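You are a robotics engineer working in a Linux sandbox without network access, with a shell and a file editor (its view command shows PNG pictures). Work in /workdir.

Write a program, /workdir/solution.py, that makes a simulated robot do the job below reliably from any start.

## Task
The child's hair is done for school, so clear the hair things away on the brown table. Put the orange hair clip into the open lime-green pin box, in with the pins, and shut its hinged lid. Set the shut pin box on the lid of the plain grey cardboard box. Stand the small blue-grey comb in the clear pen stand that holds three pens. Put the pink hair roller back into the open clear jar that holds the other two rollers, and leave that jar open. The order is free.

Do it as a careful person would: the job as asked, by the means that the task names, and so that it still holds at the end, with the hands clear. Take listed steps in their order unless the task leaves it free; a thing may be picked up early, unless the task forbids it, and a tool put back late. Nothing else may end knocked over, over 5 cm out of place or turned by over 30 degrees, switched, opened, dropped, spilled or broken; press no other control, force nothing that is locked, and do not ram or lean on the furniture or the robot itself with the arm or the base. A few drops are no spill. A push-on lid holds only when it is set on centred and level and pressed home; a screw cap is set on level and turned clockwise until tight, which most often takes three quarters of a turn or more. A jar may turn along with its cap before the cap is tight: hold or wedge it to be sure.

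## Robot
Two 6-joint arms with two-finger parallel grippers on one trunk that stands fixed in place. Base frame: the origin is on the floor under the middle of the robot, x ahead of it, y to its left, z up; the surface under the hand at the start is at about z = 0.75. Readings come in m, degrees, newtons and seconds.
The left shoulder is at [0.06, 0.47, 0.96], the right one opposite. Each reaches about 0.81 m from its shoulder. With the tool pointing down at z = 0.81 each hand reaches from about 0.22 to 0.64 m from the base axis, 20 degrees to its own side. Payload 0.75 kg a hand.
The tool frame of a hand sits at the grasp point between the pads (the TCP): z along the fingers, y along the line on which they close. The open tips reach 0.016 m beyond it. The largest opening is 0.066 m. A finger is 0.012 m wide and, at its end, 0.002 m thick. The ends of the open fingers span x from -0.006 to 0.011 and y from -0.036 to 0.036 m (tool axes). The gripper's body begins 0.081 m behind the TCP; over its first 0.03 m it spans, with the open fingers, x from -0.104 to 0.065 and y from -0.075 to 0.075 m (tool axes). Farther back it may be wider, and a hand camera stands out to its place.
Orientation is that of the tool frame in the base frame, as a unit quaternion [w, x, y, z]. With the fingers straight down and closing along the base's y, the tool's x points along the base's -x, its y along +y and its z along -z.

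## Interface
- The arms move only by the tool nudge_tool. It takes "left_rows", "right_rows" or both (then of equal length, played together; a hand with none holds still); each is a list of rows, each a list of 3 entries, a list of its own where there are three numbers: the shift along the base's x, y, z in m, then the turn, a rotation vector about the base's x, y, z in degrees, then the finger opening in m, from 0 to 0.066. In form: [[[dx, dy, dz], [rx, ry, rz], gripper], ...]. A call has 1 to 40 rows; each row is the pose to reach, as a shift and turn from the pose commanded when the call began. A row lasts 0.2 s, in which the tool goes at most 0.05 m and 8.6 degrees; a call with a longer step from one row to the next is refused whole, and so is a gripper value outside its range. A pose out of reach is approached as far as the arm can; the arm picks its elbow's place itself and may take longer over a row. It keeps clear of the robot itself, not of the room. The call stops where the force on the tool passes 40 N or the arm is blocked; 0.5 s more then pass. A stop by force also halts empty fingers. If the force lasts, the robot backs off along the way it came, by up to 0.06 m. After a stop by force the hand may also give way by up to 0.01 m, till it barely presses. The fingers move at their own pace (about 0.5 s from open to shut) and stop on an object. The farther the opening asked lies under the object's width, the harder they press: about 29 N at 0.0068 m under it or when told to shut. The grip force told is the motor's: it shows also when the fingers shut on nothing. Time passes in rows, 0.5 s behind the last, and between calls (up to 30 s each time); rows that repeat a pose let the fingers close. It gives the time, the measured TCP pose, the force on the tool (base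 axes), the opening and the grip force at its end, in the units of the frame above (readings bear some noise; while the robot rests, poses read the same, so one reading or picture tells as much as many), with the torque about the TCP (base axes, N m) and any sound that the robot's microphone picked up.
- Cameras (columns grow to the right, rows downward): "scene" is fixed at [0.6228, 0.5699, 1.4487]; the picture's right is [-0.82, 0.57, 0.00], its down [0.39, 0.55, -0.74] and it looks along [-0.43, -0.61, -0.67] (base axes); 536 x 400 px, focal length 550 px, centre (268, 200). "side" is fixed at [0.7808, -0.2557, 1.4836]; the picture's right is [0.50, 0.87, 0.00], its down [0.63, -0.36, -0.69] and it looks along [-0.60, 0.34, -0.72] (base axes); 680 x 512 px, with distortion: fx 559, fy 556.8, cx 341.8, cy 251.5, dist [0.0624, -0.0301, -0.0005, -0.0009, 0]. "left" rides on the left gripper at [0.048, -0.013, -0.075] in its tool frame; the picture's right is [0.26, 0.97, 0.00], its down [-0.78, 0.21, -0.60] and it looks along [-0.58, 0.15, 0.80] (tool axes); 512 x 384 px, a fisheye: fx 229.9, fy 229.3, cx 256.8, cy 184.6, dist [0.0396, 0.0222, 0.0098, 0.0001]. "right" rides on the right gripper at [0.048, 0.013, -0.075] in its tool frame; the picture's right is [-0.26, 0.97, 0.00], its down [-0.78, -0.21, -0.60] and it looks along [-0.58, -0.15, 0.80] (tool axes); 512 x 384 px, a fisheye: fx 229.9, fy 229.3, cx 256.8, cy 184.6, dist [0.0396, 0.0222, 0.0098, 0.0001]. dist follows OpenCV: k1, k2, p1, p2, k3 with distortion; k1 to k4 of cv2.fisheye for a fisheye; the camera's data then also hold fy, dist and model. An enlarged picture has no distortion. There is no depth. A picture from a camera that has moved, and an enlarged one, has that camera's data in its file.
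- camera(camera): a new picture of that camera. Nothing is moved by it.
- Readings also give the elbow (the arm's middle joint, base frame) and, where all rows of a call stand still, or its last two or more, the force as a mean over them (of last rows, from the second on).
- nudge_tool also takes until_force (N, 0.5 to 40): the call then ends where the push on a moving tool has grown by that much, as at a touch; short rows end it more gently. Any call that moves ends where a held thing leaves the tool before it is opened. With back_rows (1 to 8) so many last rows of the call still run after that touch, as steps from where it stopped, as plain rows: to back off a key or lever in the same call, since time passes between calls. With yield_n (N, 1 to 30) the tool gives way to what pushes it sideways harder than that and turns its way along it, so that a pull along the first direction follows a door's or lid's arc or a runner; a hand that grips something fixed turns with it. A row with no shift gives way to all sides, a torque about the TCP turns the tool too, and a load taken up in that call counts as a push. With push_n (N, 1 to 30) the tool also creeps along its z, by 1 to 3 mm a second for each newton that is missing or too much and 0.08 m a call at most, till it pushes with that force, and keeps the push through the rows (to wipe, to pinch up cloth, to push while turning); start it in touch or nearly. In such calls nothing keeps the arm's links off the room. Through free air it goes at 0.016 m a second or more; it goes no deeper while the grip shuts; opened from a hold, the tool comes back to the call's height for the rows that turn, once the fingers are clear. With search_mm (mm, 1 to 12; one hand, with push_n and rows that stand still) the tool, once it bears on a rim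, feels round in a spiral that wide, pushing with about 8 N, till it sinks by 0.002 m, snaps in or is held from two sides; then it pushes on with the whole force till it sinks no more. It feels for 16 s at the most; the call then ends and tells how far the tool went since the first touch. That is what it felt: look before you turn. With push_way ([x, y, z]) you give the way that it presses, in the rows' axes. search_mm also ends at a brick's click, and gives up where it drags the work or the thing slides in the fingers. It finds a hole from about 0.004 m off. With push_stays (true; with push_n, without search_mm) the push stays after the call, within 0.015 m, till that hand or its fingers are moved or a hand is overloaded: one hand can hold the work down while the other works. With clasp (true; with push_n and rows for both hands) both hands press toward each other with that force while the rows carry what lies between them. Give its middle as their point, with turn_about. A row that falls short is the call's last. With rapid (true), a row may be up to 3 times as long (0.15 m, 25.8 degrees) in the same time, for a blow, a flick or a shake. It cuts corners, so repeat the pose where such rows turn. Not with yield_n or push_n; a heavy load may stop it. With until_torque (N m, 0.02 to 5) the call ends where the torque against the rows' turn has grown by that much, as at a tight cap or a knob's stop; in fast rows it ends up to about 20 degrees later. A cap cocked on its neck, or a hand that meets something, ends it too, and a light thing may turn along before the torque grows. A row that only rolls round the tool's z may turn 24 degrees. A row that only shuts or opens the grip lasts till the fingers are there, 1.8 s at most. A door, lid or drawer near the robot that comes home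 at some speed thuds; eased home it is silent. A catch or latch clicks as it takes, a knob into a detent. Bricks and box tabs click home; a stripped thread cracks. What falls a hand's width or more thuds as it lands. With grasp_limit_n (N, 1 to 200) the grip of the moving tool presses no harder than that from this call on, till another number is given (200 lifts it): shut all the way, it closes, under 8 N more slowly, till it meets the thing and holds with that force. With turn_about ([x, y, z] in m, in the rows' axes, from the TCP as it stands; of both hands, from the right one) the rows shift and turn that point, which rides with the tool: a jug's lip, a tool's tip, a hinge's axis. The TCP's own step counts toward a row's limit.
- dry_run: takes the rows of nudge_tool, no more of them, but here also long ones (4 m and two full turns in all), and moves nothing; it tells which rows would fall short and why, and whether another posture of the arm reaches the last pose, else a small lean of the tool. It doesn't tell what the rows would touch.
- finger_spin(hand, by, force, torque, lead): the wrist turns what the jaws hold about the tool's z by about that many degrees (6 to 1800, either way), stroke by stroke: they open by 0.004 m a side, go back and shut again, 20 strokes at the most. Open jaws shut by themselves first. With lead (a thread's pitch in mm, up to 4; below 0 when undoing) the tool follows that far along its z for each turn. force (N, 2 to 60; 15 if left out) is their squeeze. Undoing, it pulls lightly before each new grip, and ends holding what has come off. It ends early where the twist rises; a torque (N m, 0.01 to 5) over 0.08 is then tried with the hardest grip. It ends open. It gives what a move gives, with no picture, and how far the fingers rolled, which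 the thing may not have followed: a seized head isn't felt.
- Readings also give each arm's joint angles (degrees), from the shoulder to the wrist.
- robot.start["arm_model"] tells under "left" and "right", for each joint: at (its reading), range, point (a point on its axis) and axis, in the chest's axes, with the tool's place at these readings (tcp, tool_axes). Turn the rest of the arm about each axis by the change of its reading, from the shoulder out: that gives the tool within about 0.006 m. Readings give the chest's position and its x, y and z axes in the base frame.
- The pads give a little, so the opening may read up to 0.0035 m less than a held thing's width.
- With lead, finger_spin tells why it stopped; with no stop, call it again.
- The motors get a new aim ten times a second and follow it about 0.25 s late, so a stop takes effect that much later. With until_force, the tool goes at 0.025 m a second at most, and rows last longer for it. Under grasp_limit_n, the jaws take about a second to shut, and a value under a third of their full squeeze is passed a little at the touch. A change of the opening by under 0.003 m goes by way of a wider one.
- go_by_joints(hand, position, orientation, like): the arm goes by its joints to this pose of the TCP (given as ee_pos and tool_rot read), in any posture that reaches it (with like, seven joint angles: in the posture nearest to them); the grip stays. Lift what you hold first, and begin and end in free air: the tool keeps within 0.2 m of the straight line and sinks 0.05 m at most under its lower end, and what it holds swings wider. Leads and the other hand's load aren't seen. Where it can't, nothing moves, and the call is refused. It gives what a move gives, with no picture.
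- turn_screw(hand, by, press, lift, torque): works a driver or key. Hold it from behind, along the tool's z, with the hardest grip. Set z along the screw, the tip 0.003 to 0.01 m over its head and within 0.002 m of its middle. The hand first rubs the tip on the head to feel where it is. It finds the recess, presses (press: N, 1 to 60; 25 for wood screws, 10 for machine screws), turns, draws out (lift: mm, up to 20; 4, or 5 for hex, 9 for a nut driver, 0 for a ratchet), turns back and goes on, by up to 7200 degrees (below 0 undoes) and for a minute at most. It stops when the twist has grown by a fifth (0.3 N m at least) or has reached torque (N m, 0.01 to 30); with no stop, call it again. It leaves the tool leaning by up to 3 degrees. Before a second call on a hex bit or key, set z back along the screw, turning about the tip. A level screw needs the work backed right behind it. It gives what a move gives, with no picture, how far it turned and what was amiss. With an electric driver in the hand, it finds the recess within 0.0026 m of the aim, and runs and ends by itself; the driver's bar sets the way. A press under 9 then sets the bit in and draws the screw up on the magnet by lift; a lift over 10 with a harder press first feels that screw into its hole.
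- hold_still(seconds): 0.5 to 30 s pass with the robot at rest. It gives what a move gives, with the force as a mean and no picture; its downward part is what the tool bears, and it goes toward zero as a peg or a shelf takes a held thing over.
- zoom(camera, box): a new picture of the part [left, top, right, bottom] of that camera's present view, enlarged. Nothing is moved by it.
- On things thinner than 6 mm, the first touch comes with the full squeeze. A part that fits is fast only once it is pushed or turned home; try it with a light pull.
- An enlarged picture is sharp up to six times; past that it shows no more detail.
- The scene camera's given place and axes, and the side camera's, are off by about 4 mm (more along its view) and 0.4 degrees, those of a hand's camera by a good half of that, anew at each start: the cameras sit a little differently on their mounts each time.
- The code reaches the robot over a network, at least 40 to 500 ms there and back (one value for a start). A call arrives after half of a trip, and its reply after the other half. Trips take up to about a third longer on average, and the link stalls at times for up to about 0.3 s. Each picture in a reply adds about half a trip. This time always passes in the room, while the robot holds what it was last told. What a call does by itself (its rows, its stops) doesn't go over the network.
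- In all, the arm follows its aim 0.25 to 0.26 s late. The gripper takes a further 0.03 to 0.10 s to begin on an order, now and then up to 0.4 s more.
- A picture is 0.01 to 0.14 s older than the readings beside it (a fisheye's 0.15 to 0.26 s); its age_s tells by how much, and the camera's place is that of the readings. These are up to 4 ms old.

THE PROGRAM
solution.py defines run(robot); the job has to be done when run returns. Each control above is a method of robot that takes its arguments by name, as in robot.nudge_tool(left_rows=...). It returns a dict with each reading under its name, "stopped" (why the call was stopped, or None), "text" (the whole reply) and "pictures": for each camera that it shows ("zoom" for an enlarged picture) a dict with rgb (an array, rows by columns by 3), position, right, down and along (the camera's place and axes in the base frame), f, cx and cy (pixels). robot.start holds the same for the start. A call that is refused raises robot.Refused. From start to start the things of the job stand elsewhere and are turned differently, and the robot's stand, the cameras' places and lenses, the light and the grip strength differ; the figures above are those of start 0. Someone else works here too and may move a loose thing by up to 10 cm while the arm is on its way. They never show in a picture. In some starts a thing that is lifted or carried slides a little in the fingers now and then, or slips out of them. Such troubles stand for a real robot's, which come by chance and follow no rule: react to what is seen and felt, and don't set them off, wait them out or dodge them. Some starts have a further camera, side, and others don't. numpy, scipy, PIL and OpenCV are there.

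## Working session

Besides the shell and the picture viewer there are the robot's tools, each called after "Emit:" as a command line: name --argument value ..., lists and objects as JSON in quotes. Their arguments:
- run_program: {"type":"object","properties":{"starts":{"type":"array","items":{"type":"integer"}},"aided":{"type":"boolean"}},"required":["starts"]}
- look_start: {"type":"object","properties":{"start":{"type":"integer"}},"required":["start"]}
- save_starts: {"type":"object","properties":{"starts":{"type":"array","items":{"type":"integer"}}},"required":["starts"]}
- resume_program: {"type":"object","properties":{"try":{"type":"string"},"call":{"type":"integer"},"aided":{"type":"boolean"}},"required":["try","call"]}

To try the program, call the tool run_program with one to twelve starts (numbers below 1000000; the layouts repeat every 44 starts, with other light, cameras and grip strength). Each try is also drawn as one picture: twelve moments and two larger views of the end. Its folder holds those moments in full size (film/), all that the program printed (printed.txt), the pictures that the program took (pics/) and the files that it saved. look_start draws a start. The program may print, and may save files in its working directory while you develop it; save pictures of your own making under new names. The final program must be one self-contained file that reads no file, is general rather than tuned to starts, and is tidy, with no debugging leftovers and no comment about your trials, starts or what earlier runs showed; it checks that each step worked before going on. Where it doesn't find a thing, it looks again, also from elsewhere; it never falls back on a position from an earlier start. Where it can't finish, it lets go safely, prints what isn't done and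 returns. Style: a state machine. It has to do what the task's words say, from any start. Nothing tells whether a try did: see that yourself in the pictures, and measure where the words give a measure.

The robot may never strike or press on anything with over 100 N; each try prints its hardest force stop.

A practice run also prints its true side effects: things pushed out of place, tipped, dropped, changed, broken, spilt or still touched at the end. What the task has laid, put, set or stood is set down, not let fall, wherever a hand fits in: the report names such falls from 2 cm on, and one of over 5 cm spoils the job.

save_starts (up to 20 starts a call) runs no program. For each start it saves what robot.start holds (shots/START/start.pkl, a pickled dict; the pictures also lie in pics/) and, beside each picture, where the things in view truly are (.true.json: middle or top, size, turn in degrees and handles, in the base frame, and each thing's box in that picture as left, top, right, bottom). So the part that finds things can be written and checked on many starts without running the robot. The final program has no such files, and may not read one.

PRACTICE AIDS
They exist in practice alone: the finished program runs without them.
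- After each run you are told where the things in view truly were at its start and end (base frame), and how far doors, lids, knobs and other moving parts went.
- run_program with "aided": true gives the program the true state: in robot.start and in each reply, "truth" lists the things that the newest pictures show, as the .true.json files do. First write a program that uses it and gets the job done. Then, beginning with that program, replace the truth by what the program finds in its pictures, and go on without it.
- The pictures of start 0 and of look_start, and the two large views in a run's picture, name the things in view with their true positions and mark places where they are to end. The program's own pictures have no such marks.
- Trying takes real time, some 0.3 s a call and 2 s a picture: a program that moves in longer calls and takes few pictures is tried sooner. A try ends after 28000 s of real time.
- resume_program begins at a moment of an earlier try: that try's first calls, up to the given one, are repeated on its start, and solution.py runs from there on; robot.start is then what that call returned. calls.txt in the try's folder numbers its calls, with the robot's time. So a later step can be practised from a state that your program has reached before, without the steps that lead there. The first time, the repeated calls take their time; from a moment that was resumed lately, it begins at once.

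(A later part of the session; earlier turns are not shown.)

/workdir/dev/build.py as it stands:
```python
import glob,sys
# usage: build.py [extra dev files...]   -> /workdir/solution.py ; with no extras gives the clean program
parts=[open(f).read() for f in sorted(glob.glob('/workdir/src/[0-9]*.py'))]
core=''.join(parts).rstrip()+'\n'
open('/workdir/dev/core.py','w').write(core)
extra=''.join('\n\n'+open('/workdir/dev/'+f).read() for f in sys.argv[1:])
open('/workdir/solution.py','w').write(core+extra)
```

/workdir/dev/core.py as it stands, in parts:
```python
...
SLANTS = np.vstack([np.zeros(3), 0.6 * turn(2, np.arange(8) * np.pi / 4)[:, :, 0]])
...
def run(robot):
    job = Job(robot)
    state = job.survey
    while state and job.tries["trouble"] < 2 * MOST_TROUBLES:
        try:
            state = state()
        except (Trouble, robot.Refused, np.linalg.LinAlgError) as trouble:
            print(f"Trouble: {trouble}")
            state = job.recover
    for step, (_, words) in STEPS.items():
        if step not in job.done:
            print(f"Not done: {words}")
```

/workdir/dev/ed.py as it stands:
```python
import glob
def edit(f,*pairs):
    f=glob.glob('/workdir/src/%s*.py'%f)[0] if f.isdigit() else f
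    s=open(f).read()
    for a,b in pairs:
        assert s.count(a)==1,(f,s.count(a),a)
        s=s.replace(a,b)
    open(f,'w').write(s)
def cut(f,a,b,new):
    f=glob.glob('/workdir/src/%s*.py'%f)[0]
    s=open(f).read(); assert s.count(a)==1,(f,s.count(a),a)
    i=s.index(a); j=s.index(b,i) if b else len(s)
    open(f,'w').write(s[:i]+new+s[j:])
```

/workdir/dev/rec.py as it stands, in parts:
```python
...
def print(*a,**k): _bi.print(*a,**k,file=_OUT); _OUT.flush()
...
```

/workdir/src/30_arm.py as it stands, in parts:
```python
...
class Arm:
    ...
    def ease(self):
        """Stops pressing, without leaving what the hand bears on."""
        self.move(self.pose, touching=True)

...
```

```bash
cd /workdir && cat src/60_plan.py
```

```text
# ---------------------------------------------------------------- choosing grasps and places

# The hand behind its fingers: the rail, the camera, the housing opposite it and the wrist, as low and high corners.
HAND_BOXES = np.array([[[-0.031, -0.077, -0.119], [0.028, 0.077, -0.088]], [[0, -0.03, -0.125], [0.062, 0.03, -0.086]],
                       [[-0.118, -0.025, -0.16], [0, 0.025, -0.103]], [[-0.038, -0.035, -0.29], [0.032, 0.035, -0.119]]])
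HAND_CORNERS = np.vstack([grid(*box.T) for box in HAND_BOXES])
# The robot's base plate and shoulders, with the margin that it keeps from them.
ROBOT_BODY = np.vstack([grid(np.arange(0.06, 0.18, 0.028), np.arange(-0.55, 0.56, 0.02), [0.79, 0.83, 0.868]),
                        grid([0.185], np.arange(-0.55, 0.56, 0.01), [0.79, 0.81, 0.833]),
                        grid([0.125], np.outer([1, -1], np.arange(0.41, 0.54, 0.02)).ravel(), np.arange(0.89, 1.05, 0.02))])
RISE, STAND_OFF = 0.03 * UP, 0.055
SLANTS = np.vstack([np.zeros(3), 0.6 * turn(2, np.arange(8) * np.pi / 4)[:, :, 0]])

# Hand poses in a thing's frame, each with a cost, the opening to come with, and the thing's width between the pads.
Grasps = namedtuple("Grasps", "hands costs openings widths")
# Poses for a thing, each with a cost and the shift to where its way in begins, and how far the fingers may open there.
Places = namedtuple("Places", "poses costs rises play")
# A way to handle a thing, with the state that sets about it.
Plan = namedtuple("Plan", "cost state arm place rise grasp opening width", defaults=[None] * 7)
NO_PLAN = Plan(np.inf)


def hand_gap(hands, opening, points):
    """How far each hand pose stays from the points and, but for its fingertips, from the table."""
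    p, R = hands.p.reshape(-1, 3), hands.R.reshape(-1, 3, 3)
    half = np.broadcast_to(np.float32(opening) / 2, len(p))
    gaps = np.minimum((R[:, 2] @ HAND_CORNERS.T).min(1), 0.017 - half * np.abs(R[:, 2, 1])) + p[:, 2] - TABLE
    for part in (np.s_[i:i + 24] for i in range(0, len(p), 24)):
        middles = p[part] - 0.13 * R[part, :, 2]
        near = points[(np.abs(points - middles.mean(0)) < 0.18 + np.ptp(middles, axis=0)).all(1)]
        if len(near):
            axes = np.float32(R[part].transpose(2, 0, 1))
            x, y, z = axes @ np.float32(near.T) - (axes * np.float32(p[part])).sum(-1, keepdims=True)
            y, back = np.abs(y), np.clip(-z, 0, 0.058)
            out = y - half[part, None]
            beside = 0.95 * (np.abs(x) - 0.0052 - 0.335 * back + 0.2 * np.maximum(out, 0))
            across = np.maximum(0.05 * back - out, 0.9 * (out - 0.0023 - 0.455 * back))
            gap = np.maximum(np.maximum(beside, across), np.maximum(z, -0.1 - z))
            for low, high in np.float32(HAND_BOXES):
                gap = np.minimum(gap, np.maximum(np.maximum(np.maximum(low[0] - x, x - high[0]), y - high[1]),
                                                 np.maximum(low[2] - z, z - high[2])))
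            gaps[part] = np.minimum(gaps[part], gap.min(1))
    return gaps.reshape(hands.p.shape[:-1])


def gap_cost(gap):
    return np.where(gap > 0, 6 * np.clip(1 - gap / 0.009, 0, 1) ** 2 + 0.5 * np.clip(1 - gap / 0.025, 0, 1), np.inf)


def lowering_cost(hands, rises, openings, points):
    """The cost of how near the hands come to the points on their way in to these poses."""
    rises, openings = np.broadcast_to(rises, hands.p.shape), np.broadcast_to(openings, len(hands))
    keys = np.round(np.c_[hands.p * 2000, hands.R.reshape(-1, 9) * 50, rises * 200, openings * 200])
    _, first, same = np.unique(keys, axis=0, return_index=True, return_inverse=True)
    hands, rises, openings, gaps = hands[first], rises[first], openings[first], np.ones(len(first))
    for share in np.linspace(0, 1, 2 + int(norm(rises).max() / 0.02)) ** 1.5:
        left = gaps > 0
        gaps[left] = np.minimum(gaps[left], hand_gap(hands[left].shifted(share * rises[left]), openings[left], points))
    return gap_cost(gaps)[same.ravel()]


def reach_cost(arm, hands, rises=RISE):
    """The cost of how near the arm comes to its limits, and of how poorly its camera sees the table."""
    low, high = arm.joints_for(hands), arm.joints_for(hands.shifted(rises))
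    slack = np.where(np.abs(high - low).max(-1) < 1, np.minimum(arm.slack(low), arm.slack(high)), -1)
    view = np.arccos(np.clip(-hands.R[..., 2, :] @ arm.mount.R[:, 2], -1, 1))
    return np.where(slack > 0, 2 * np.clip(1 - slack / (14 * RAD), 0, 1) ** 2 + strain(low) + 0.3 * view ** 4, np.inf)


def pinches(spots, pitches, rolls=(0,)):
    """Hand poses and their costs; a spot is where the lowest fingertip corner's level is met, and a heading."""
    index, flip, pitch, roll = grid(range(len(spots)), [0, np.pi], np.array(pitches) * RAD, np.array(rolls) * RAD).T
    spots = np.array(spots, float)[index.astype(int)]
    R = turn(2, spots[:, 3] + flip) @ turn(0, roll) @ turn(1, pitch) @ DOWNWARD
    lift = 0.0052 * np.abs(np.sin(pitch)) + 0.012 * np.abs(np.sin(roll))
    return Pose(spots[:, :3] + lift[:, None] * UP, R), 0.5 * pitch ** 2 + (roll / (11 * RAD)) ** 2


def grasps_of(name, seen):
    """The ways to take a thing as it stands or lies."""
    pose, pitches = seen.pose, range(-50, 51, 5)

    def spot(x, y, z, heading=0.0):
        return [*pose.apply(np.array([[x, y, z]]))[0], pose.yaw + heading]

    if name == "comb":
        ends = [spot(side * (COMB_LENGTH / 2 - 0.011), 0, 0) for side in (1, -1)]
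        (hands, costs), opening, width = pinches(ends, pitches), 0.048, COMB_WIDTH
    elif name == "clip":
        # Across its middle, or else by its ends with the fingertips level.
        middle = [*spot(-0.001, 0, 0.005)[:2], pose.apply(SHAPES[name].body())[:, 2].min() + 0.001]
        hands, costs = pinches([middle + [pose.yaw], middle + [pose.yaw + np.pi / 2]], pitches, range(-12, 13, 4))
        by_ends = np.abs(hands.R[:, :, 1] @ pose.R[:, 0]) > 0.5
        costs += by_ends * np.where(np.abs(hands.R[:, 2, 1]) < RAD, 2, 1000)
        opening, width = np.where(by_ends, [[FULLY_OPEN], [0.05]], [[0.028], [0.012]])
    elif name == "roller" and upright(pose):
        top = pose.apply(ROLLER[np.argsort(pose.apply(ROLLER)[:, 2])[20:]]).mean(0) - 0.01 * UP
        spots = [[*top, heading] for heading in np.arange(12) * np.pi / 12]
        (hands, costs), opening, width = pinches(spots, range(-42, 43, 6)), 0.044, 2 * ROLLER_RADIUS
    elif name == "roller":
        ends = [[*spot(0, 0, z)[:2], spot(0, 0, z)[2] - 0.006, np.arctan2(pose.R[1, 2], pose.R[0, 2])]
                for z in (0.01, ROLLER_HEIGHT - 0.01)]
        (hands, costs), opening, width = pinches(ends, pitches), 0.044, 2 * ROLLER_RADIUS
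    elif seen.angle < 10 * RAD:
        beside_tab = [spot(side * x, 0.0007, z) for side in (1, -1) for x, z in ((0.01, 0.005), (0.015, 0.008), (0.02, 0.011))]
        (hands, costs), opening, width = pinches(beside_tab, pitches), FULLY_OPEN, 0.059
        costs += ((pose.inv() @ hands).p[:, 0] / 0.015) ** 4 / 3
    else:
        # The open box is taken by a wall, with the pads upright: a twist as they close would toss the pins.
        sides = [spot(side * 0.03, y, 0.011, np.pi / 2) for side in (1, -1) for y in (-0.014, -0.005)]
        front = [spot(x, -0.0267, 0.011) for x in (-0.015, 0, 0.015)]
        (hands, costs), opening, width = pinches(sides + front, range(-54, 55, 3)), 0.018, 0.0025
    useful = costs < 100
    return Grasps((pose.inv() @ hands)[useful], *(each[useful] for each in np.broadcast_arrays(costs, opening, width)))


def picking_costs(arm, grasps, pose, points):
    hands = pose @ grasps.hands
    costs = grasps.costs + reach_cost(arm, hands)
    able = np.isfinite(costs)
    if able.any():
        costs[able] += lowering_cost(hands[able], RISE, grasps.openings[able], points)
    return costs


def placing_costs(arm, grasps, places, points, wanted=True):
    """The cost of each place, one a column, for each wanted grasp."""
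    hands = places.poses[None] @ grasps.hands[:, None]
    costs = np.where(np.reshape(wanted, (-1, 1)), places.costs + reach_cost(arm, hands, places.rises), np.inf)
    g, p = np.nonzero(np.isfinite(costs))
    if len(g):
        costs[g, p] += lowering_cost(hands[g, p], places.rises[p], grasps.widths[g] + places.play, points)
    return costs


def room(poses, body, points, way=UP):
    """How far a thing stays from the points on its way in to each pose, all of them at one height."""
    above = points[points[:, 2] > poses[0].apply(body)[:, 2].min()]
    flat = np.eye(3) - np.outer(way, way)
    return cKDTree(above @ flat).query(poses.apply(body) @ flat)[0].min(-1)


def varied(poses, costs, rises, play, turns=Pose()[None]):
    """Each of the poses in each of the thing's own equivalent turns."""
    a, b = grid(np.flatnonzero(np.isfinite(costs)), range(len(turns))).astype(int).T
    return Places(poses[a] @ turns[b], costs[a], np.broadcast_to(rises, poses.p.shape)[a], play)


def about(middle, *rotations):
    """Every combination of the rotations, as turns about the middle point."""
    R = np.array([np.linalg.multi_dot([np.eye(3), *combination]) for combination in itertools.product(*rotations)])
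    return Pose(middle, R) @ Pose(-np.array(middle))


HALF_TURNS = [turn(axis, [0, np.pi]) for axis in range(3)]
ROLLER_TURNS = about([0, 0, ROLLER_HEIGHT / 2], turn(2, np.arange(24) * np.pi / 12), HALF_TURNS[0])


def places_in_jar(jar, points):
    """Beside the other rollers: in where there is most room, then a little towards the middle for the fingers."""
    spots = grid(*[np.arange(-0.02, 0.0201, 0.001)] * 2)
    spots = spots[norm(spots) < 0.02]
    gaps = room(jar @ standing(*spots.T, z=JAR_FLOOR), circle(ROLLER_RADIUS, 0), points)
    entry = spots[gaps.argmax()]
    inwards, fall = grid([0, 0.002], np.arange(0.002, 0.024, 0.003)).T
    poses = jar @ standing(*(entry - inwards[:, None] * unit(entry)).T, z=JAR_FLOOR + fall)
    rises = (jar @ standing(*entry, z=JAR_HEIGHT + 0.02)).p - poses.p
    return varied(poses, (fall / 0.014) ** 2 + 7 * (fall > 0.018) + (inwards / 0.003) ** 2, rises, 0.004, ROLLER_TURNS)


def places_in_stand(stand, points):
    """Upright or leaning a little; room counts most at the rim, since lower down the pens and walls guide it."""
    points = points[norm(points - stand.p - 0.07 * UP) < 0.1]
    edge = np.linspace([COMB_LENGTH / 2, -COMB_WIDTH / 2, 0], [COMB_LENGTH / 2, COMB_WIDTH / 2, 0], 11)
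    middle = COMB_THICKNESS / 2 * UP
    spots = grid(np.arange(-0.029, 0.0291, 0.001), np.arange(-0.018, 0.0181, 0.003))
    found = []
    for yaw, lean, height in grid(np.arange(24) * np.pi / 12, [0, 10 * RAD], [0.002, 0.011, 0.019]):
        tilted = Pose(R=turn(1, lean + np.pi / 2)) @ Pose(-edge[5] - middle)
        poses = stand @ standing(0, 0, yaw, STAND_FLOOR + height) @ standing(*spots.T, z=0) @ tilted
        way = -poses.R[0, :, 0]
        deep, high = (room(poses, edge + middle, points[points[:, 2] > TABLE + level], way) - COMB_THICKNESS / 2
                      for level in (0, 0.055))
        costs = gap_cost(np.minimum(high, deep + 0.005)) + 0.1 * gap_cost(deep) + (height / 0.019) ** 2
        found.append((costs.min(), poses.p[costs.argmin()], poses.R[0], way * (STAND_HEIGHT + 0.015 - height)))
    costs, p, R, rises = map(np.array, zip(*found))
    costs[costs > costs.min() + 5] = np.inf
    return varied(Pose(p, R), costs, rises, 0.008, about(middle, HALF_TURNS[0], HALF_TURNS[2]))


def places_in_box(box, clip, points):
    lying = Pose([0, 0, 0.006], turn(2, -clip.yaw) @ clip.R) @ Pose([0, 0, -0.006])
    y, yaw, tip, roll = grid([-0.005, 0], np.arange(-45, 46, 15) * RAD, [-0.2, 0, 0.2], [-0.25, 0, 0.25]).T
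    height = BOX_FLOOR + 0.008 + 0.02 * np.abs(tip) + 0.008 * np.abs(roll)
    poses = box @ standing(0, y, yaw, height) @ Pose(R=turn(1, tip) @ turn(0, roll)) @ lying
    costs = 0.5 * gap_cost(room(poses, SHAPES["clip"].body(), points) - 0.001) + (tip / 0.2) ** 2 + (roll / 0.35) ** 2
    return varied(poses, costs, RISE, 0.007, about([0, 0, 0], HALF_TURNS[2]))


def places_on_grey_box(grey_box):
    yaw = np.arange(24) * np.pi / 12
    return varied(grey_box @ standing(0, 0, yaw, GREY_BOX_HEIGHT), 0.4 * np.sin(2 * yaw) ** 2, RISE, 0.007)


def sway_cost(arm, start, end, grasp):
    """The cost of how far a load that could spill tips half way between these joint positions."""
    tilt = np.arccos(np.clip((arm.true_pose((start + end) / 2).R[..., 2, :] * grasp.R[..., 2, :]).sum(-1), -1, 1))
    return np.where(tilt < 35 * RAD, (tilt / (12 * RAD)) ** 2, np.inf)


def best_plan(arms, grasps, pose, places, pick_points, place_points, spills):
    """The cheapest way for one arm to take the thing from its pose to one of the places."""
    plans = []
    for arm in arms:
        picking = picking_costs(arm, grasps, pose, pick_points)
        costs = picking[:, None] + placing_costs(arm, grasps, places, place_points, picking < picking.min() + 5)
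        g, p = np.nonzero(np.isfinite(costs))
        if len(g):
            start, end = (arm.joints_for(at @ grasps.hands[g]) for at in (pose, places.poses[p]))
            costs = costs[g, p] + 0.15 * np.abs(end - start).max(-1) ** 2
            if spills:
                costs += sway_cost(arm, start, end, grasps.hands[g])
            g, p = g[costs.argmin()], p[costs.argmin()]
            plans.append(Plan(costs.min(), "pick", arm, places.poses[p], places.rises[p],
                              grasps.hands[g], grasps.openings[g], grasps.widths[g]))
    return min(plans, key=lambda plan: plan.cost, default=NO_PLAN)


def cost_by_pose(arms, hands, costs, poses):
    """For a thing at each of the poses, the least cost over the arms and over the hand poses in its frame."""
    least = np.full(len(poses), np.inf)
    for arm, cost in zip(arms, costs):
        for index in np.argsort(cost)[:30]:
            if np.isfinite(cost[index]):
                least = np.minimum(least, cost[index] + reach_cost(arm, poses @ hands[index]))
    return least


def lid_sweep(angle):
    """A fingertip's way, in the pin box's frame, from behind the open lid round the hinge to the shut lid's top."""
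    angles = (angle + 24 * RAD) * (1 - np.linspace(0, 1, 91) ** 1.3)
    return HINGE + turn(0, -angles) @ [0, -0.047, SHUT_HEIGHT - BOX_HEIGHT]


def plan_shutting(arms, box, points):
    """The cheapest arm and hand orientation to swing the lid shut with; the plan's place is where it sets out."""
    sweep = box.pose.apply(lid_sweep(box.angle))
    hands, costs = pinches([[0, 0, 0, box.pose.yaw + k * np.pi / 6] for k in range(6)], range(-45, 46, 15), (-12, 0, 12))
    start = Pose(sweep[0], hands.R)
    costs = 0.5 * costs + lowering_cost(start, RISE, 0, np.vstack([points, box.pose.apply(SHAPES["pin box"].body(box.angle))]))
    costs += sum(gap_cost(hand_gap(Pose(tip, hands.R), 0, points)) for tip in sweep[[40, 65, 90]])
    costs += 3 * np.clip(hands.R[:, :, 2] @ box.pose.R[:, 1], 0, 1) ** 2
    plans = []
    for arm in arms:
        path = arm.joints_for(Pose(sweep[:, None], hands.R))
        total = costs + np.max([reach_cost(arm, Pose(tip, hands.R)) for tip in sweep[::18]], 0)
        total[np.ptp(path, axis=0).max(-1) > 1.2] = np.inf
        plans.append(Plan(total.min(), "shut", arm, start[total.argmin()], RISE))
    return min(plans, key=lambda plan: plan.cost)


def plan_dragging(arms, name, seen, shifts, points):
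    """The cheapest way to slide a thing under the closed fingertips, by one of the shifts, to where it can be taken."""
    pose, body, grasps = seen.pose, SHAPES[name].body(), grasps_of(name, seen)
    gaps = [room(pose.shifted(share * shifts), body, points[points[:, 2] < TABLE + 0.039]) for share in np.linspace(0, 1, 5)]
    shifts = shifts[np.min(gaps, 0) > np.minimum(gaps[0] - 0.002, 0.006)]
    onward = [30 * norm(shift) + min(picking_costs(arm, grasps, pose.shifted(shift), points).min() for arm in arms)
              for shift in shifts]
    top = pose.p + body[:, 2].max() * UP
    hands, costs = pinches([[*top, k * np.pi / 6] for k in range(6)], range(-60, 61, 10))
    plans, rises = [], -STAND_OFF * hands.R[:, :, 2]
    for index, arm in itertools.product(np.argsort(onward)[:6], arms):
        total = costs + np.max([reach_cost(arm, at, rises) + lowering_cost(at, rises, 0, points)
                                for at in (hands.shifted(share * shifts[index]) for share in (0, 0.5, 1))], 0)
        plans.append(Plan(total.min() + onward[index], "drag", arm, pose.shifted(shifts[index]),
                          rises[total.argmin()], pose.inv() @ hands[total.argmin()]))
    return min(plans, key=lambda plan: plan.cost, default=NO_PLAN)


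def vantage(arm, target, distance, heading, points):
    """A hand pose that looks down at the target, as steeply as the arm can, with its cost."""
    tilt, further = grid(np.arange(0, 51, 10) * RAD, [0, 0.03, 0.06]).T
    R = turn(2, np.arctan2(*(target - arm.shoulder)[1::-1])) @ turn(1, -tilt) @ turn(2, heading) @ DOWNWARD
    hands = Pose(target + 0.015 * R[..., 0] - (distance + further)[:, None] * R[..., 2], R)
    joints = arm.joints_for(hands)
    able = (arm.slack(joints) > 2 * RAD) & (hand_gap(hands, FULLY_OPEN, points) > 0.025)
    costs = np.where(able, tilt ** 2 + 5 * further + strain(joints), np.inf)
    return costs.min(), hands[costs.argmin()]


def clearance(hands, opening, load, points):
    """How far each hand pose keeps the hand and its load from the points and from the table."""
    carried = hands.apply(load)
    near = points[((points > carried.min((0, 1)) - 0.04) & (points < carried.max((0, 1)) + 0.04)).all(1)]
    gaps = cKDTree(np.vstack([near, [0, 0, 0]])).query(carried)[0]
    return np.minimum(np.minimum(gaps, carried[..., 2] - TABLE).min(-1), hand_gap(hands, opening, points))


def route(arm, goal, load, points, pace):
    """Joint positions up, across and down to the goal, no higher than it takes to keep the hand and its load clear."""
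    def gaps(path):
        return clearance(arm.true_pose(path), arm.opening, load, points)

    def ease(q, slant):
        return np.minimum(gaps(arm.raised(q, 0.06, slant)), 0.014).mean() - 0.001 * norm(slant)

    ends, best = (arm.q, arm.joints_for(goal)), (0.004, None)
    slants = [SLANTS[0] if ease(q, SLANTS[0]) > 0.013 else max(SLANTS, key=lambda slant: ease(q, slant)) for q in ends]
    for level in TABLE + np.arange(0, 0.31, 0.025):
        up, down = (unstretched(arm.raised(q, max(level - pose.p[2], 0), slant))
                    for q, pose, slant in zip(ends, (arm.pose, goal), slants))
        count = 2 * int(np.abs((down[-1] - up[-1]) * [1, 1, 1, 0.7, 0.7, 0.6]).max() / pace) + 3
        across = np.linspace(up[-1], down[-1], count)
        gap = gaps(across).min()
        if gap > best[0] and all(leg.min() > min(0.003, leg[0] - 0.001) for leg in (gaps(up), gaps(down))):
            best = gap, np.vstack([up[1:], across[::2], down[::-1]])
            if gap > 0.022:
                break
    if best[1] is None or arm.slack(ends[1]) < -2 * RAD:
        raise Trouble(f"the {arm.name} arm finds no clear way")
    return best[1]
```

```bash
cd /workdir/dev && cat > /tmp/e.py <<'E'
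import sys; sys.path.insert(0,'/workdir/dev')
from ed import *
edit('60',('''    def ease(q, slant):''','''    def leeway(q, slant):'''),
('''    slants = [SLANTS[0] if ease(q, SLANTS[0]) > 0.013 else max(SLANTS, key=lambda slant: ease(q, slant)) for q in ends]''',
 '''    slants = [SLANTS[0] if leeway(q, SLANTS[0]) > 0.013 else max(SLANTS, key=lambda slant: leeway(q, slant)) for q in ends]'''))
E
python3 /tmp/e.py && python3 build.py x_trace.py rec.py && cp -r ../src ../src_043; df -h /workdir | tail -1; du -sh ../runs
```

```text
/dev/vda        252G  9.7G   72G  12% /
7.7G	../runs
```

Emit:
run_program --starts '[110,111,112,113,114,115,116,117]' --aided true

```text
start 110: the program ran to its end; ended at 470 s after 235 calls; force stops 0; side effects: none; picture: runs/044_start110/film.png
truly, at the start (base frame, m): orange hair clip middle [0.233, -0.108, 0.751], turned 90.0 degrees; pin box middle [0.375, -0.13, 0.76], turned -155.0 degrees; pin box lid middle [0.392, -0.165, 0.799], turned to 101.1 degrees (shut 0.0, open 115.0); gift box lid middle [0.54, 0.04, 0.811], turned -90.0 degrees; fine comb middle [0.251, 0.2, 0.751], turned -90.0 degrees; pen stand middle [0.42, 0.23, 0.788], turned -90.0 degrees; hair roller middle [0.257, -0.018, 0.78], turned 84.0 degrees; roller jar middle [0.4, 0.1, 0.794], turned -90.0 degrees; hair pin middle [0.369, -0.116, 0.755], turned -160.0 degrees; hair pin middle [0.375, -0.129, 0.755], turned -155.0 degrees; hair pin middle [0.381, -0.142, 0.755], turned -150.0 degrees; orange hair clip jaw middle [0.233, -0.105, 0.758], turned to -0.0 degrees (shut 0.0, open 26.0); hair roller middle [0.392, 0.114, 0.784], turned -145.0 degrees; pen middle [0.413, 0.203, 0.811], turned -91.0 degrees; hair roller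 middle [0.415, 0.1, 0.784], turned -145.0 degrees; pen middle [0.413, 0.236, 0.812], turned -87.0 degrees
truly, at the end (base frame, m): orange hair clip middle [0.543, 0.04, 0.82], turned 136.0 degrees; pin box middle [0.544, 0.037, 0.823], turned -180.0 degrees; pin box lid middle [0.544, 0.037, 0.837], turned to -0.0 degrees (shut 0.0, open 115.0); gift box lid middle [0.54, 0.04, 0.811], turned -90.0 degrees; fine comb middle [0.405, 0.218, 0.801], turned -89.0 degrees; pen stand middle [0.42, 0.23, 0.788], turned -90.0 degrees; hair roller middle [0.392, 0.088, 0.784], turned 84.0 degrees; roller jar middle [0.399, 0.101, 0.794], turned -89.0 degrees; pen middle [0.414, 0.236, 0.813], turned -86.0 degrees; pen middle [0.43, 0.242, 0.808], turned -89.0 degrees; folded notice middle [0.523, 0.444, 0.765], its own corners [[0.44, 0.408, 0.75], [0.46, 0.392, 0.807], [0.561, 0.516, 0.807], [0.541, 0.533, 0.75]], 53% lying open; pen middle [0.414, 0.203, 0.812], turned -91.0 degrees; hair piece middle [0.51, -0.325, 0.753], its own corners [[0.491, -0.185, 0.753], [0.471, -0.425, 0.753], [0.543, -0.465, 0.753], [0.529, -0.185, 0.753]], 100% lying open; hairbrush middle [0.598, -0.358, 0.77], turned -90.0 degrees; charging plug middle [0.524, 0.245, 0.753], turned 141.0 degrees; phone middle [0.596, 0.353, 0.754], turned 141.0 degrees
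truly, parts that move: pin box lid turns from 0 (shut) to 115 (open) degrees: 101.1 at the start, 0 to 101.6 on the way, -0 at the end; orange hair clip jaw turns from 0 (shut) to 26 (open) degrees: -0 at the start, -0 to -0 on the way, -0 at the end; section clip jaw turns from 0 (shut) to 26 (open) degrees: -0 at the start, -0 to -0 on the way, -0 at the end

start 111: the program ran to its end; ended at 500 s after 238 calls; force stops 0; side effects: none; picture: runs/044_start111/film.png
truly, at the start (base frame, m): orange hair clip middle [0.3, -0.037, 0.751], turned 48.0 degrees; pin box middle [0.465, -0.047, 0.76], turned -115.0 degrees; pin box lid middle [0.5, -0.064, 0.799], turned to 101.1 degrees (shut 0.0, open 115.0); gift box lid middle [0.59, 0.19, 0.811], turned -90.0 degrees; fine comb middle [0.301, 0.35, 0.751], turned -90.0 degrees; pen stand middle [0.47, 0.38, 0.788], turned -90.0 degrees; hair roller middle [0.329, 0.125, 0.78], turned 103.0 degrees; roller jar middle [0.45, 0.25, 0.794], turned -90.0 degrees; orange hair clip jaw middle [0.302, -0.035, 0.758], turned to -0.0 degrees (shut 0.0, open 26.0); hair pin middle [0.451, -0.041, 0.755], turned -120.0 degrees; hair pin middle [0.464, -0.047, 0.755], turned -115.0 degrees; hair pin middle [0.477, -0.053, 0.755], turned -110.0 degrees; pen middle [0.463, 0.353, 0.811], turned -91.0 degrees; hair roller middle [0.443, 0.263, 0.784], turned -145.0 degrees; pen middle [0.463, 0.386, 0.812], turned -87.0 degrees; hair roller middle [0.466, 0.25, 0.784], turned -145.0 degrees
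truly, at the end (base frame, m): orange hair clip middle [0.59, 0.189, 0.82], turned 43.0 degrees; pin box middle [0.592, 0.189, 0.823], turned -90.0 degrees; pin box lid middle [0.591, 0.189, 0.837], turned to -0.0 degrees (shut 0.0, open 115.0); gift box lid middle [0.59, 0.19, 0.811], turned -90.0 degrees; fine comb middle [0.454, 0.371, 0.801], turned -90.0 degrees; pen stand middle [0.469, 0.38, 0.788], turned -90.0 degrees; hair roller middle [0.444, 0.238, 0.784], turned 148.0 degrees; roller jar middle [0.45, 0.25, 0.794], turned -91.0 degrees; pen middle [0.463, 0.386, 0.813], turned -85.0 degrees; pen middle [0.48, 0.392, 0.808], turned -89.0 degrees; pen middle [0.463, 0.352, 0.812], turned -93.0 degrees; hair roller middle [0.443, 0.263, 0.784], turned -145.0 degrees; hair roller middle [0.466, 0.249, 0.784], turned -145.0 degrees; charging plug middle [0.574, 0.395, 0.753], turned 141.0 degrees; folded notice middle [0.574, 0.593, 0.765], its own corners [[0.49, 0.558, 0.75], [0.51, 0.542, 0.807], [0.611, 0.666, 0.807], [0.591, 0.683, 0.75]], 53% lying open
truly, parts that move: pin box lid turns from 0 (shut) to 115 (open) degrees: 101.1 at the start, 0 to 101.1 on the way, -0 at the end; orange hair clip jaw turns from 0 (shut) to 26 (open) degrees: -0 at the start, -0 to -0 on the way, -0 at the end; section clip jaw turns from 0 (shut) to 26 (open) degrees: -0 at the start, -0 to -0 on the way, -0 at the end

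start 112: the program ran to its end; ended at 638 s after 281 calls; force stops 0; side effects: none; picture: runs/044_start112/film.png
truly, at the start (base frame, m): orange hair clip middle [0.656, -0.175, 0.751], turned -142.0 degrees; pin box middle [0.606, -0.109, 0.76], turned 168.0 degrees; pin box lid middle [0.597, -0.148, 0.799], turned to 101.1 degrees (shut 0.0, open 115.0); gift box lid middle [0.636, 0.127, 0.811], turned -45.0 degrees; fine comb middle [0.319, 0.036, 0.751], turned -45.0 degrees; pen stand middle [0.417, 0.177, 0.788], turned -45.0 degrees; hair roller middle [0.449, -0.148, 0.78], turned 110.0 degrees; roller jar middle [0.495, 0.071, 0.794], turned -45.0 degrees; pen middle [0.408, 0.176, 0.812], turned -42.0 degrees; pen middle [0.431, 0.153, 0.811], turned -46.0 degrees; pen middle [0.416, 0.192, 0.808], turned -44.0 degrees; hair roller middle [0.48, 0.075, 0.784], turned -100.0 degrees; hair roller middle [0.506, 0.081, 0.784], turned -100.0 degrees; charging plug middle [0.48, 0.261, 0.753], turned -174.0 degrees
truly, at the end (base frame, m): orange hair clip middle [0.641, 0.124, 0.82], turned 161.0 degrees; pin box middle [0.643, 0.124, 0.823], turned 165.0 degrees; pin box lid middle [0.643, 0.125, 0.837], turned to -0.0 degrees (shut 0.0, open 115.0); gift box lid middle [0.637, 0.127, 0.811], turned -45.0 degrees; fine comb middle [0.41, 0.162, 0.801], turned -43.0 degrees; pen stand middle [0.417, 0.177, 0.788], turned -45.0 degrees; hair roller middle [0.499, 0.059, 0.784], turned 112.0 degrees; roller jar middle [0.496, 0.071, 0.794], turned -45.0 degrees; folded notice middle [0.339, 0.401, 0.765], its own corners [[0.305, 0.317, 0.75], [0.331, 0.32, 0.807], [0.314, 0.479, 0.807], [0.288, 0.476, 0.75]], 53%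 lying open; phone middle [0.455, 0.388, 0.754], turned -174.0 degrees; pen middle [0.416, 0.192, 0.808], turned -44.0 degrees; pen middle [0.409, 0.177, 0.813], turned -41.0 degrees; charging plug middle [0.48, 0.261, 0.753], turned -174.0 degrees; pen middle [0.431, 0.153, 0.812], turned -46.0 degrees; right wardrobe door middle [0.035, 0.846, 1.019], turned to 0.0 degrees (shut 0.0, open 88.0)
truly, parts that move: pin box lid turns from 0 (shut) to 115 (open) degrees: 101.1 at the start, 0 to 105.8 on the way, -0 at the end; right wardrobe door turns from 0 (shut) to 88 (open) degrees: 0 at the start, 0 to 0 on the way, 0 at the end; orange hair clip jaw turns from 0 (shut) to 26 (open) degrees: -0 at the start, -0 to -0 on the way, -0 at the end

start 113: the program ran to its end; ended at 433 s after 228 calls; force stops 0; side effects: none; picture: runs/044_start113/film.png
truly, at the start (base frame, m): orange hair clip middle [0.617, -0.232, 0.751], turned 83.0 degrees; pin box middle [0.552, -0.139, 0.76], turned 26.0 degrees; pin box lid middle [0.534, -0.103, 0.799], turned to 101.1 degrees (shut 0.0, open 115.0); gift box lid middle [0.636, 0.127, 0.811], turned -45.0 degrees; fine comb middle [0.319, 0.036, 0.751], turned -45.0 degrees; pen stand middle [0.417, 0.177, 0.788], turned -45.0 degrees; hair roller middle [0.45, -0.018, 0.78], turned 105.0 degrees; roller jar middle [0.495, 0.071, 0.794], turned -45.0 degrees; pen middle [0.408, 0.176, 0.812], turned -42.0 degrees; pen middle [0.431, 0.153, 0.811], turned -46.0 degrees; pen middle [0.416, 0.192, 0.808], turned -44.0 degrees; hair roller middle [0.48, 0.075, 0.784], turned -100.0 degrees; hair roller middle [0.506, 0.081, 0.784], turned -100.0 degrees; charging plug middle [0.48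, 0.261, 0.753], turned -174.0 degrees; folded notice middle [0.339, 0.401, 0.765], its own corners [[0.305, 0.317, 0.75], [0.331, 0.32, 0.807], [0.314, 0.479, 0.807], [0.288, 0.476, 0.75]], 53% lying open; phone middle [0.455, 0.388, 0.754], turned -174.0 degrees
truly, at the end (base frame, m): orange hair clip middle [0.64, 0.127, 0.82], turned 39.0 degrees; pin box middle [0.639, 0.125, 0.823], turned -1.0 degrees; pin box lid middle [0.639, 0.125, 0.837], turned to -0.0 degrees (shut 0.0, open 115.0); gift box lid middle [0.636, 0.127, 0.811], turned -45.0 degrees; fine comb middle [0.412, 0.16, 0.802], turned -45.0 degrees; pen stand middle [0.417, 0.177, 0.788], turned -45.0 degrees; hair roller middle [0.498, 0.057, 0.784], turned 122.0 degrees; roller jar middle [0.495, 0.071, 0.794], turned -44.0 degrees; folded notice middle [0.339, 0.401, 0.765], its own corners [[0.305, 0.317, 0.75], [0.331, 0.32, 0.807], [0.314, 0.479, 0.807], [0.288, 0.476, 0.75]], 53% lying open; phone middle [0.455, 0.388, 0.754], turned -174.0 degrees; pen middle [0.416, 0.192, 0.808], turned -44.0 degrees; pen middle [0.409, 0.177, 0.813], turned -41.0 degrees; charging plug middle [0.48, 0.261, 0.753], turned -174.0 degrees; pen middle [0.432, 0.153, 0.812], turned -46.0 degrees; right wardrobe door middle [0.035, 0.846, 1.019], turned to 0.0 degrees (shut 0.0, open 88.0)
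truly, parts that move: pin box lid turns from 0 (shut) to 115 (open) degrees: 101.1 at the start, -0 to 101.1 on the way, -0 at the end; orange hair clip jaw turns from 0 (shut) to 26 (open) degrees: -0 at the start, -0 to -0 on the way, -0 at the end; right wardrobe door turns from 0 (shut) to 88 (open) degrees: 0 at the start, 0 to 0 on the way, 0 at the end

start 114: the program ran to its end; ended at 483 s after 249 calls; force stops 0; side effects: none; picture: runs/044_start114/film.png
truly, at the start (base frame, m): orange hair clip middle [0.539, -0.113, 0.751], turned 132.0 degrees; pin box middle [0.574, -0.046, 0.76], turned 78.0 degrees; pin box lid middle [0.535, -0.038, 0.799], turned to 101.1 degrees (shut 0.0, open 115.0); gift box lid middle [0.636, 0.128, 0.811], turned -45.0 degrees; fine comb middle [0.319, 0.036, 0.751], turned -45.0 degrees; pen stand middle [0.417, 0.177, 0.788], turned -45.0 degrees; hair roller middle [0.515, 0.0, 0.78], turned -5.0 degrees; roller jar middle [0.495, 0.071, 0.794], turned -45.0 degrees; pen middle [0.408, 0.176, 0.812], turned -42.0 degrees; pen middle [0.416, 0.193, 0.808], turned -44.0 degrees; pen middle [0.431, 0.153, 0.811], turned -46.0 degrees; hair roller middle [0.48, 0.075, 0.784], turned -99.0 degrees; charging plug middle [0.48, 0.261, 0.753], turned -174.0 degrees; hair roller middle [0.506, 0.082, 0.784], turned -99.0 degrees; folded notice middle [0.339, 0.401, 0.765], its own corners [[0.305, 0.317, 0.75], [0.331, 0.32, 0.807], [0.314, 0.479, 0.807], [0.288, 0.476, 0.75]], 53% lying open; phone middle [0.455, 0.388, 0.754], turned -174.0 degrees
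truly, at the end (base frame, m): orange hair clip middle [0.65, 0.114, 0.82], turned 23.0 degrees; pin box middle [0.641, 0.125, 0.823], turned -48.0 degrees; pin box lid middle [0.64, 0.125, 0.837], turned to -0.0 degrees (shut 0.0, open 115.0); gift box lid middle [0.637, 0.127, 0.811], turned -45.0 degrees; fine comb middle [0.412, 0.158, 0.802], turned 134.0 degrees; pen stand middle [0.417, 0.176, 0.788], turned -46.0 degrees; hair roller middle [0.499, 0.057, 0.784], turned -5.0 degrees; roller jar middle [0.495, 0.071, 0.794], turned -47.0 degrees; folded notice middle [0.339, 0.401, 0.765], its own corners [[0.305, 0.317, 0.75], [0.331, 0.32, 0.807], [0.314, 0.479, 0.807], [0.288, 0.476, 0.75]], 53% lying open; phone middle [0.455, 0.388, 0.754], turned -174.0 degrees; pen middle [0.416, 0.192, 0.808], turned -45.0 degrees; pen middle [0.409, 0.176, 0.813], turned -41.0 degrees; charging plug middle [0.48, 0.261, 0.753], turned -174.0 degrees; pen middle [0.431, 0.153, 0.812], turned -46.0 degrees; right wardrobe door middle [0.034, 0.846, 1.019], turned to 0.0 degrees (shut 0.0, open 88.0)
truly, parts that move: pin box lid turns from 0 (shut) to 115 (open) degrees: 101.1 at the start, 0 to 101.2 on the way, -0 at the end; orange hair clip jaw turns from 0 (shut) to 26 (open) degrees: -0 at the start, -0 to -0 on the way, -0 at the end; right wardrobe door turns from 0 (shut) to 88 (open) degrees: 0 at the start, 0 to 0 on the way, 0 at the end

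start 115: the program ran to its end; ended at 535 s after 267 calls; force stops 0; side effects: none; picture: runs/044_start115/film.png
truly, at the start (base frame, m): orange hair clip middle [0.532, -0.163, 0.751], turned 131.0 degrees; pin box middle [0.515, -0.047, 0.76], turned 59.0 degrees; pin box lid middle [0.481, -0.027, 0.799], turned to 101.1 degrees (shut 0.0, open 115.0); gift box lid middle [0.601, 0.163, 0.811], turned -45.0 degrees; fine comb middle [0.284, 0.071, 0.751], turned -45.0 degrees; pen stand middle [0.382, 0.212, 0.788], turned -45.0 degrees; hair roller middle [0.445, 0.009, 0.78], turned 104.0 degrees; roller jar middle [0.46, 0.106, 0.794], turned -45.0 degrees; pen middle [0.373, 0.211, 0.812], turned -42.0 degrees; pen middle [0.396, 0.188, 0.811], turned -46.0 degrees; pen middle [0.381, 0.228, 0.808], turned -44.0 degrees; hair roller middle [0.445, 0.11, 0.784], turned -100.0 degrees; hair roller middle [0.471, 0.117, 0.784], turned -100.0 degrees; charging plug middle [0.445, 0.296, 0.753], turned -174.0 degrees; orange hair clip jaw middle [0.53, -0.161, 0.758], turned to -0.0 degrees (shut 0.0, open 26.0); hair pin middle [0.503, -0.04, 0.755], turned 64.0 degrees
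truly, at the end (base frame, m): orange hair clip middle [0.596, 0.17, 0.82], turned -163.0 degrees; pin box middle [0.603, 0.162, 0.823], turned 136.0 degrees; pin box lid middle [0.604, 0.162, 0.837], turned to -0.0 degrees (shut 0.0, open 115.0); gift box lid middle [0.601, 0.162, 0.811], turned -45.0 degrees; fine comb middle [0.376, 0.197, 0.801], turned -44.0 degrees; pen stand middle [0.382, 0.212, 0.788], turned -45.0 degrees; hair roller middle [0.462, 0.091, 0.784], turned 108.0 degrees; roller jar middle [0.459, 0.105, 0.794], turned -44.0 degrees; folded notice middle [0.304, 0.436, 0.765], its own corners [[0.27, 0.352, 0.75], [0.295, 0.355, 0.807], [0.279, 0.514, 0.807], [0.253, 0.511, 0.75]], 53% lying open; phone middle [0.419, 0.423, 0.754], turned -174.0 degrees; pen middle [0.381, 0.228, 0.808], turned -44.0 degrees; pen middle [0.374, 0.212, 0.813], turned -42.0 degrees; charging plug middle [0.445, 0.296, 0.753], turned -174.0 degrees; pen middle [0.397, 0.189, 0.812], turned -46.0 degrees; radio tuning knob middle [0.662, 0.443, 0.777], turned to 0.0 degrees (shut 0.0, open 270.0)
truly, parts that move: pin box lid turns from 0 (shut) to 115 (open) degrees: 101.1 at the start, -0 to 101.1 on the way, -0 at the end; orange hair clip jaw turns from 0 (shut) to 26 (open) degrees: -0 at the start, -0 to -0 on the way, -0 at the end; radio tuning knob turns from 0 (shut) to 270 (open) degrees: 0 at the start, 0 to 0 on the way, 0 at the end

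start 116: the program ran to its end; ended at 590 s after 266 calls; force stops 0; side effects: none; picture: runs/044_start116/film.png
truly, at the start (base frame, m): orange hair clip middle [0.534, -0.105, 0.751], turned 51.0 degrees; pin box middle [0.425, -0.047, 0.76], turned -165.0 degrees; pin box lid middle [0.436, -0.085, 0.799], turned to 101.1 degrees (shut 0.0, open 115.0); gift box lid middle [0.566, 0.127, 0.811], turned -45.0 degrees; fine comb middle [0.248, 0.036, 0.751], turned -45.0 degrees; pen stand middle [0.346, 0.177, 0.788], turned -45.0 degrees; hair roller middle [0.51, -0.144, 0.78], turned -39.0 degrees; roller jar middle [0.424, 0.071, 0.794], turned -45.0 degrees; pen middle [0.337, 0.176, 0.812], turned -42.0 degrees; pen middle [0.36, 0.153, 0.811], turned -46.0 degrees; pen middle [0.345, 0.192, 0.808], turned -44.0 degrees; hair roller middle [0.409, 0.075, 0.784], turned -100.0 degrees; hair roller middle [0.435, 0.081, 0.784], turned -100.0 degrees; hair pin middle [0.429, -0.06, 0.755], turned -160.0 degrees; hair pin middle [0.425, -0.046, 0.755], turned -165.0 degrees; hair pin middle [0.421, -0.033, 0.755], turned -169.0 degrees
truly, at the end (base frame, m): orange hair clip middle [0.567, 0.123, 0.82], turned -32.0 degrees; pin box middle [0.57, 0.126, 0.823], turned -165.0 degrees; pin box lid middle [0.57, 0.126, 0.837], turned to -0.0 degrees (shut 0.0, open 115.0); gift box lid middle [0.566, 0.127, 0.811], turned -45.0 degrees; fine comb middle [0.34, 0.162, 0.802], turned -45.0 degrees; pen stand middle [0.346, 0.177, 0.788], turned -45.0 degrees; hair roller middle [0.429, 0.058, 0.784], turned 20.0 degrees; roller jar middle [0.425, 0.07, 0.794], turned -45.0 degrees; folded notice middle [0.269, 0.401, 0.765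], its own corners [[0.234, 0.317, 0.75], [0.26, 0.32, 0.807], [0.244, 0.479, 0.807], [0.218, 0.476, 0.75]], 53% lying open; phone middle [0.384, 0.388, 0.754], turned -174.0 degrees; pen middle [0.345, 0.192, 0.808], turned -44.0 degrees; pen middle [0.338, 0.177, 0.813], turned -40.0 degrees; charging plug middle [0.409, 0.261, 0.753], turned -174.0 degrees; pen middle [0.361, 0.153, 0.812], turned -46.0 degrees; radio tuning knob middle [0.627, 0.407, 0.777], turned to 0.0 degrees (shut 0.0, open 270.0); trinket box lid middle [0.692, 0.5, 0.904], turned to -0.0 degrees (shut 0.0, open 105.0)
truly, parts that move: pin box lid turns from 0 (shut) to 115 (open) degrees: 101.1 at the start, -0 to 101.1 on the way, -0 at the end; orange hair clip jaw turns from 0 (shut) to 26 (open) degrees: -0 at the start, -0 to -0 on the way, -0 at the end; radio tuning knob turns from 0 (shut) to 270 (open) degrees: 0 at the start, 0 to 0 on the way, 0 at the end; trinket box lid turns from 0 (shut) to 105 (open) degrees: -0 at the start, -0 to -0 on the way, -0 at the end; card wallet flap turns from 0 (shut) to 170 (open) degrees: -0 at the start, -0 to -0 on the way, -0 at the end

start 117: the program ran to its end; ended at 376 s after 199 calls; force stops 0; side effects: none; picture: runs/044_start117/film.png
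truly, at the start (base frame, m): orange hair clip middle [0.481, -0.134, 0.751], turned -78.0 degrees; pin box middle [0.441, -0.073, 0.76], turned -27.0 degrees; pin box lid middle [0.459, -0.038, 0.799], turned to 101.1 degrees (shut 0.0, open 115.0); gift box lid middle [0.601, 0.163, 0.811], turned -45.0 degrees; fine comb middle [0.284, 0.071, 0.751], turned -45.0 degrees; pen stand middle [0.382, 0.212, 0.788], turned -45.0 degrees; hair roller middle [0.496, 0.021, 0.78], turned 55.0 degrees; roller jar middle [0.46, 0.106, 0.794], turned -45.0 degrees; pen middle [0.396, 0.188, 0.811], turned -46.0 degrees; pen middle [0.373, 0.211, 0.812], turned -42.0 degrees; pen middle [0.381, 0.228, 0.808], turned -44.0 degrees; hair roller middle [0.445, 0.11, 0.784], turned -100.0 degrees; hair roller middle [0.471, 0.117, 0.784], turned -100.0 degrees; hair pin middle [0.435, -0.086, 0.755], turned -32.0 degrees; hair pin middle [0.441, -0.074, 0.755], turned -27.0 degrees; hair pin middle [0.448, -0.061, 0.755], turned -22.0 degrees
truly, at the end (base frame, m): orange hair clip middle [0.605, 0.164, 0.82], turned -33.0 degrees; pin box middle [0.605, 0.163, 0.823], turned 14.0 degrees; pin box lid middle [0.605, 0.163, 0.837], turned to -0.0 degrees (shut 0.0, open 115.0); gift box lid middle [0.601, 0.162, 0.811], turned -45.0 degrees; fine comb middle [0.373, 0.2, 0.801], turned -41.0 degrees; pen stand middle [0.382, 0.212, 0.788], turned -45.0 degrees; hair roller middle [0.46, 0.093, 0.784], turned 54.0 degrees; roller jar middle [0.459, 0.106, 0.794], turned -45.0 degrees; folded notice middle [0.304, 0.436, 0.765], its own corners [[0.27, 0.352, 0.75], [0.295, 0.355, 0.807], [0.279, 0.514, 0.807], [0.253, 0.511, 0.75]], 53% lying open; phone middle [0.419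, 0.423, 0.754], turned -174.0 degrees; pen middle [0.381, 0.228, 0.808], turned -44.0 degrees; pen middle [0.374, 0.212, 0.813], turned -40.0 degrees; charging plug middle [0.445, 0.296, 0.753], turned -174.0 degrees; pen middle [0.396, 0.188, 0.811], turned -46.0 degrees
truly, parts that move: pin box lid turns from 0 (shut) to 115 (open) degrees: 101.1 at the start, 0 to 101.1 on the way, -0 at the end; orange hair clip jaw turns from 0 (shut) to 26 (open) degrees: -0 at the start, -0 to -0 on the way, -0 at the end
```

```bash
cd /workdir/dev; python3 rep.py 44
```

```text
##### 044_start110
  roller>jar l5.6 | comb>stand l3.6 | pin box> r5.5 | clip> r8.8
      >> #136-137 orange hair clip [29. 16. 0.] yaw 90.0 96.0 tilt 0
      >> #137-138 orange hair clip [55. 31. 0.] yaw 96.0 124.0 tilt 0
      follow clip #139 LOST [0. 0.] 0.0° q0.37
      follow clip #140 [84. 45.5] 28.6° q0.51
  clip>pin r2.7
      hold #162 SLID 11.6 q 0.38 0.57 0.63 [ 1.2 0.8 -7.1] 14.8°
  pin box>lid r0.5
      >> #187-188 pin box [4. 4. 0.] yaw 150.0 151.0 tilt 0
      follow pin box #197 [3.2 5.9] 0.3° q0.47 lid 1.3
  pin box>grey l4.5
      real 805 s, cpu 65 s, calls 236 looks 68 75
##### 044_start111
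  roller>jar l5.7 | comb>stand l4.6 | clip>pin r2.9 | pin box>lid r0.9 | pin box> r8.0
      lowered #186 err [ 3.4 2.2 -0.3] 1.0°
  pin box>grey l4.4
      real 810 s, cpu 45 s, calls 239 looks 67 75 77
##### 044_start112
  roller> r8.5
      follow roller #33 [0. 0.2] 0.0° q0.21
      hold #44 SLID 21.3 q 0.04 0.19 0.25 [ 1.9 2.2 -11.8] 0.9°
      lowered #49 err [2.5 2.1 8.8] 1.1°
  roller>jar l5.2 | comb>stand l3.1 | pin box> r8.5 | clip>pin r4.9
      >> #177-178 orange hair clip [ 6. -7. 0.] yaw -142.0 -145.0 tilt 0
      >> #178-179 orange hair clip [ 35. -41. 0.] yaw -145.0 -164.0 tilt 0
      follow clip #180 [ 41.1 -48.1] -23.3° q0.59
  clip>pin r4.1 | pin box>lid r0.6
      >> #225-226 orange hair clip [ 0. 10. 0.] yaw 176.0 176.0 tilt 0
      >> #225-226 pin box [ 0. 10. 0.] yaw 180.0 -180.0 tilt 0
      follow pin box #235 [ 0.6 11.8] 0.1° q0.40 lid -0.6
  pin box>grey l4.9
      lowered #271 err [ 4.9 -2.7 -0.2] 1.7°
      real 1002 s, cpu 63 s, calls 282 looks 12F 113F
##### 044_start113
  roller>jar l5.2 | comb>stand l3.0
      hold #82 SLID 28.2 q 0.32 0.59 0.35 [ 0.1 -0.4 0.8] 3.2°
  clip>pin r2.9 | pin box>lid r1.0 | pin box> r8.7 | pin box>grey l5.0
      real 732 s, cpu 42 s, calls 229 looks 11F 68 77F
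##### 044_start114
  roller>jar l7.7 | comb>stand l3.0
      >> #66-67 fine comb [46. 21. 0.] yaw -45.0 -43.0 tilt 90
      >> #67-68 fine comb [42. 18. 0.] yaw -43.0 -43.0 tilt 90
      follow comb #69 [89.7 40.9] 2.1° q0.46
  comb>stand l3.8
      hold #90 SLID 27.9 q 0.33 0.54 0.37 [-0.5 0.8 1.7] 4.2°
      hold #94 SLID 27.9 q 0.35 0.51 0.38 [-2.1 -0.4 4.7] 2.9°
  clip>pin r8.2 | pin box>lid r0.9 | pin box> r10.1 | pin box>grey l5.1
      lowered #215 err [-0.8 3.3 -4. ] 0.9°
      hold #223 SLID 59.0 q 0.12 0.43 0.44 [-2.7 1.2 2.2] -6.1°
      lowered #239 err [ 4. -1. -3.3] 1.1°
      real 807 s, cpu 55 s, calls 250 looks 11F 32 39 41 212 218 220F
##### 044_start115
  roller>jar l5.2 | comb>stand l3.0 | clip>pin r3.7
      lowered #125 err [-3.1 -0.6 -5.6] 0.7°
  pin box>lid r0.5 | pin box> r8.6
      hold #169 SLID 60.3 q 0.00 0.09 0.35 [-9.3 -1.5 16. ] -16.2°
      !! stopped 170 stopped in row 1 (right hand): the held thing left the tool; the commanded e69
      Trouble: the right arm stopped: stopped in row 1 (right hand): the held thing left the tool; the commanded pose is now the measured one
      pin box (513,-44) 76° q0.36 | grey box (597,167) 45° q0.51 | jar (454,109) 0° q0.43 | stand (377,214) 46° q0.42
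  pin box> r8.4 | pin box> r8.4
      lowered #221 err [ 1.6 2.9 -1.8] 1.0°
  pin box>grey l5.1
      lowered #257 err [ 3. -0.2 -0.4] 0.5°
      real 830 s, cpu 54 s, calls 268 looks 12F 186F 235F 239F 246F 248F
##### 044_start116
  roller> r8.9 | roller>jar l5.2 | comb>stand l3.3 | clip>pin r3.8 | pin box>lid r0.4 | pin box> r8.1 | pin box>grey l4.7
      lowered #256 err [ 3.1 -1.6 -0.3] 0.9°
      real 886 s, cpu 59 s, calls 267 looks 12F 101 105 113 197F 204F 206F 238F 240 245
##### 044_start117
  roller>jar l5.3 | comb>stand l3.0 | clip>pin r2.6 | pin box>lid l3.1 | pin box>grey l5.0
      lowered #189 err [ 3.4 -1. -0.6] 1.2°
      real 601 s, cpu 41 s, calls 200 looks 11F 77 171F
```

```bash
cd /workdir/dev && cat > /tmp/e.py <<'E'
import sys; sys.path.insert(0,'/workdir/dev')
from ed import *
edit('80',('''except (Trouble, robot.Refused, np.linalg.LinAlgError) as trouble:''','''except (Trouble, robot.Refused, ValueError, cv2.error) as trouble:'''))
E
python3 /tmp/e.py && python3 build.py x_trace.py rec.py; grep -n "except" x_trace.py rec.py; python3 -c "import numpy as np; print(np.linalg.LinAlgError.__mro__)"; rm -rf ../runs/0[0-2]*/pics ../runs/0[0-2]*/film
```

```text
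x_trace.py:86:        except (Trouble,job.robot.Refused) as t: print('Trouble:',t); state=job.recover
rec.py:40:    except BaseException: print(_tb.format_exc()); _bi.print('CRASH',_tb.format_exc().splitlines()[-1])
(<class 'numpy.linalg.LinAlgError'>, <class 'ValueError'>, <class 'Exception'>, <class 'BaseException'>, <class 'object'>)
```

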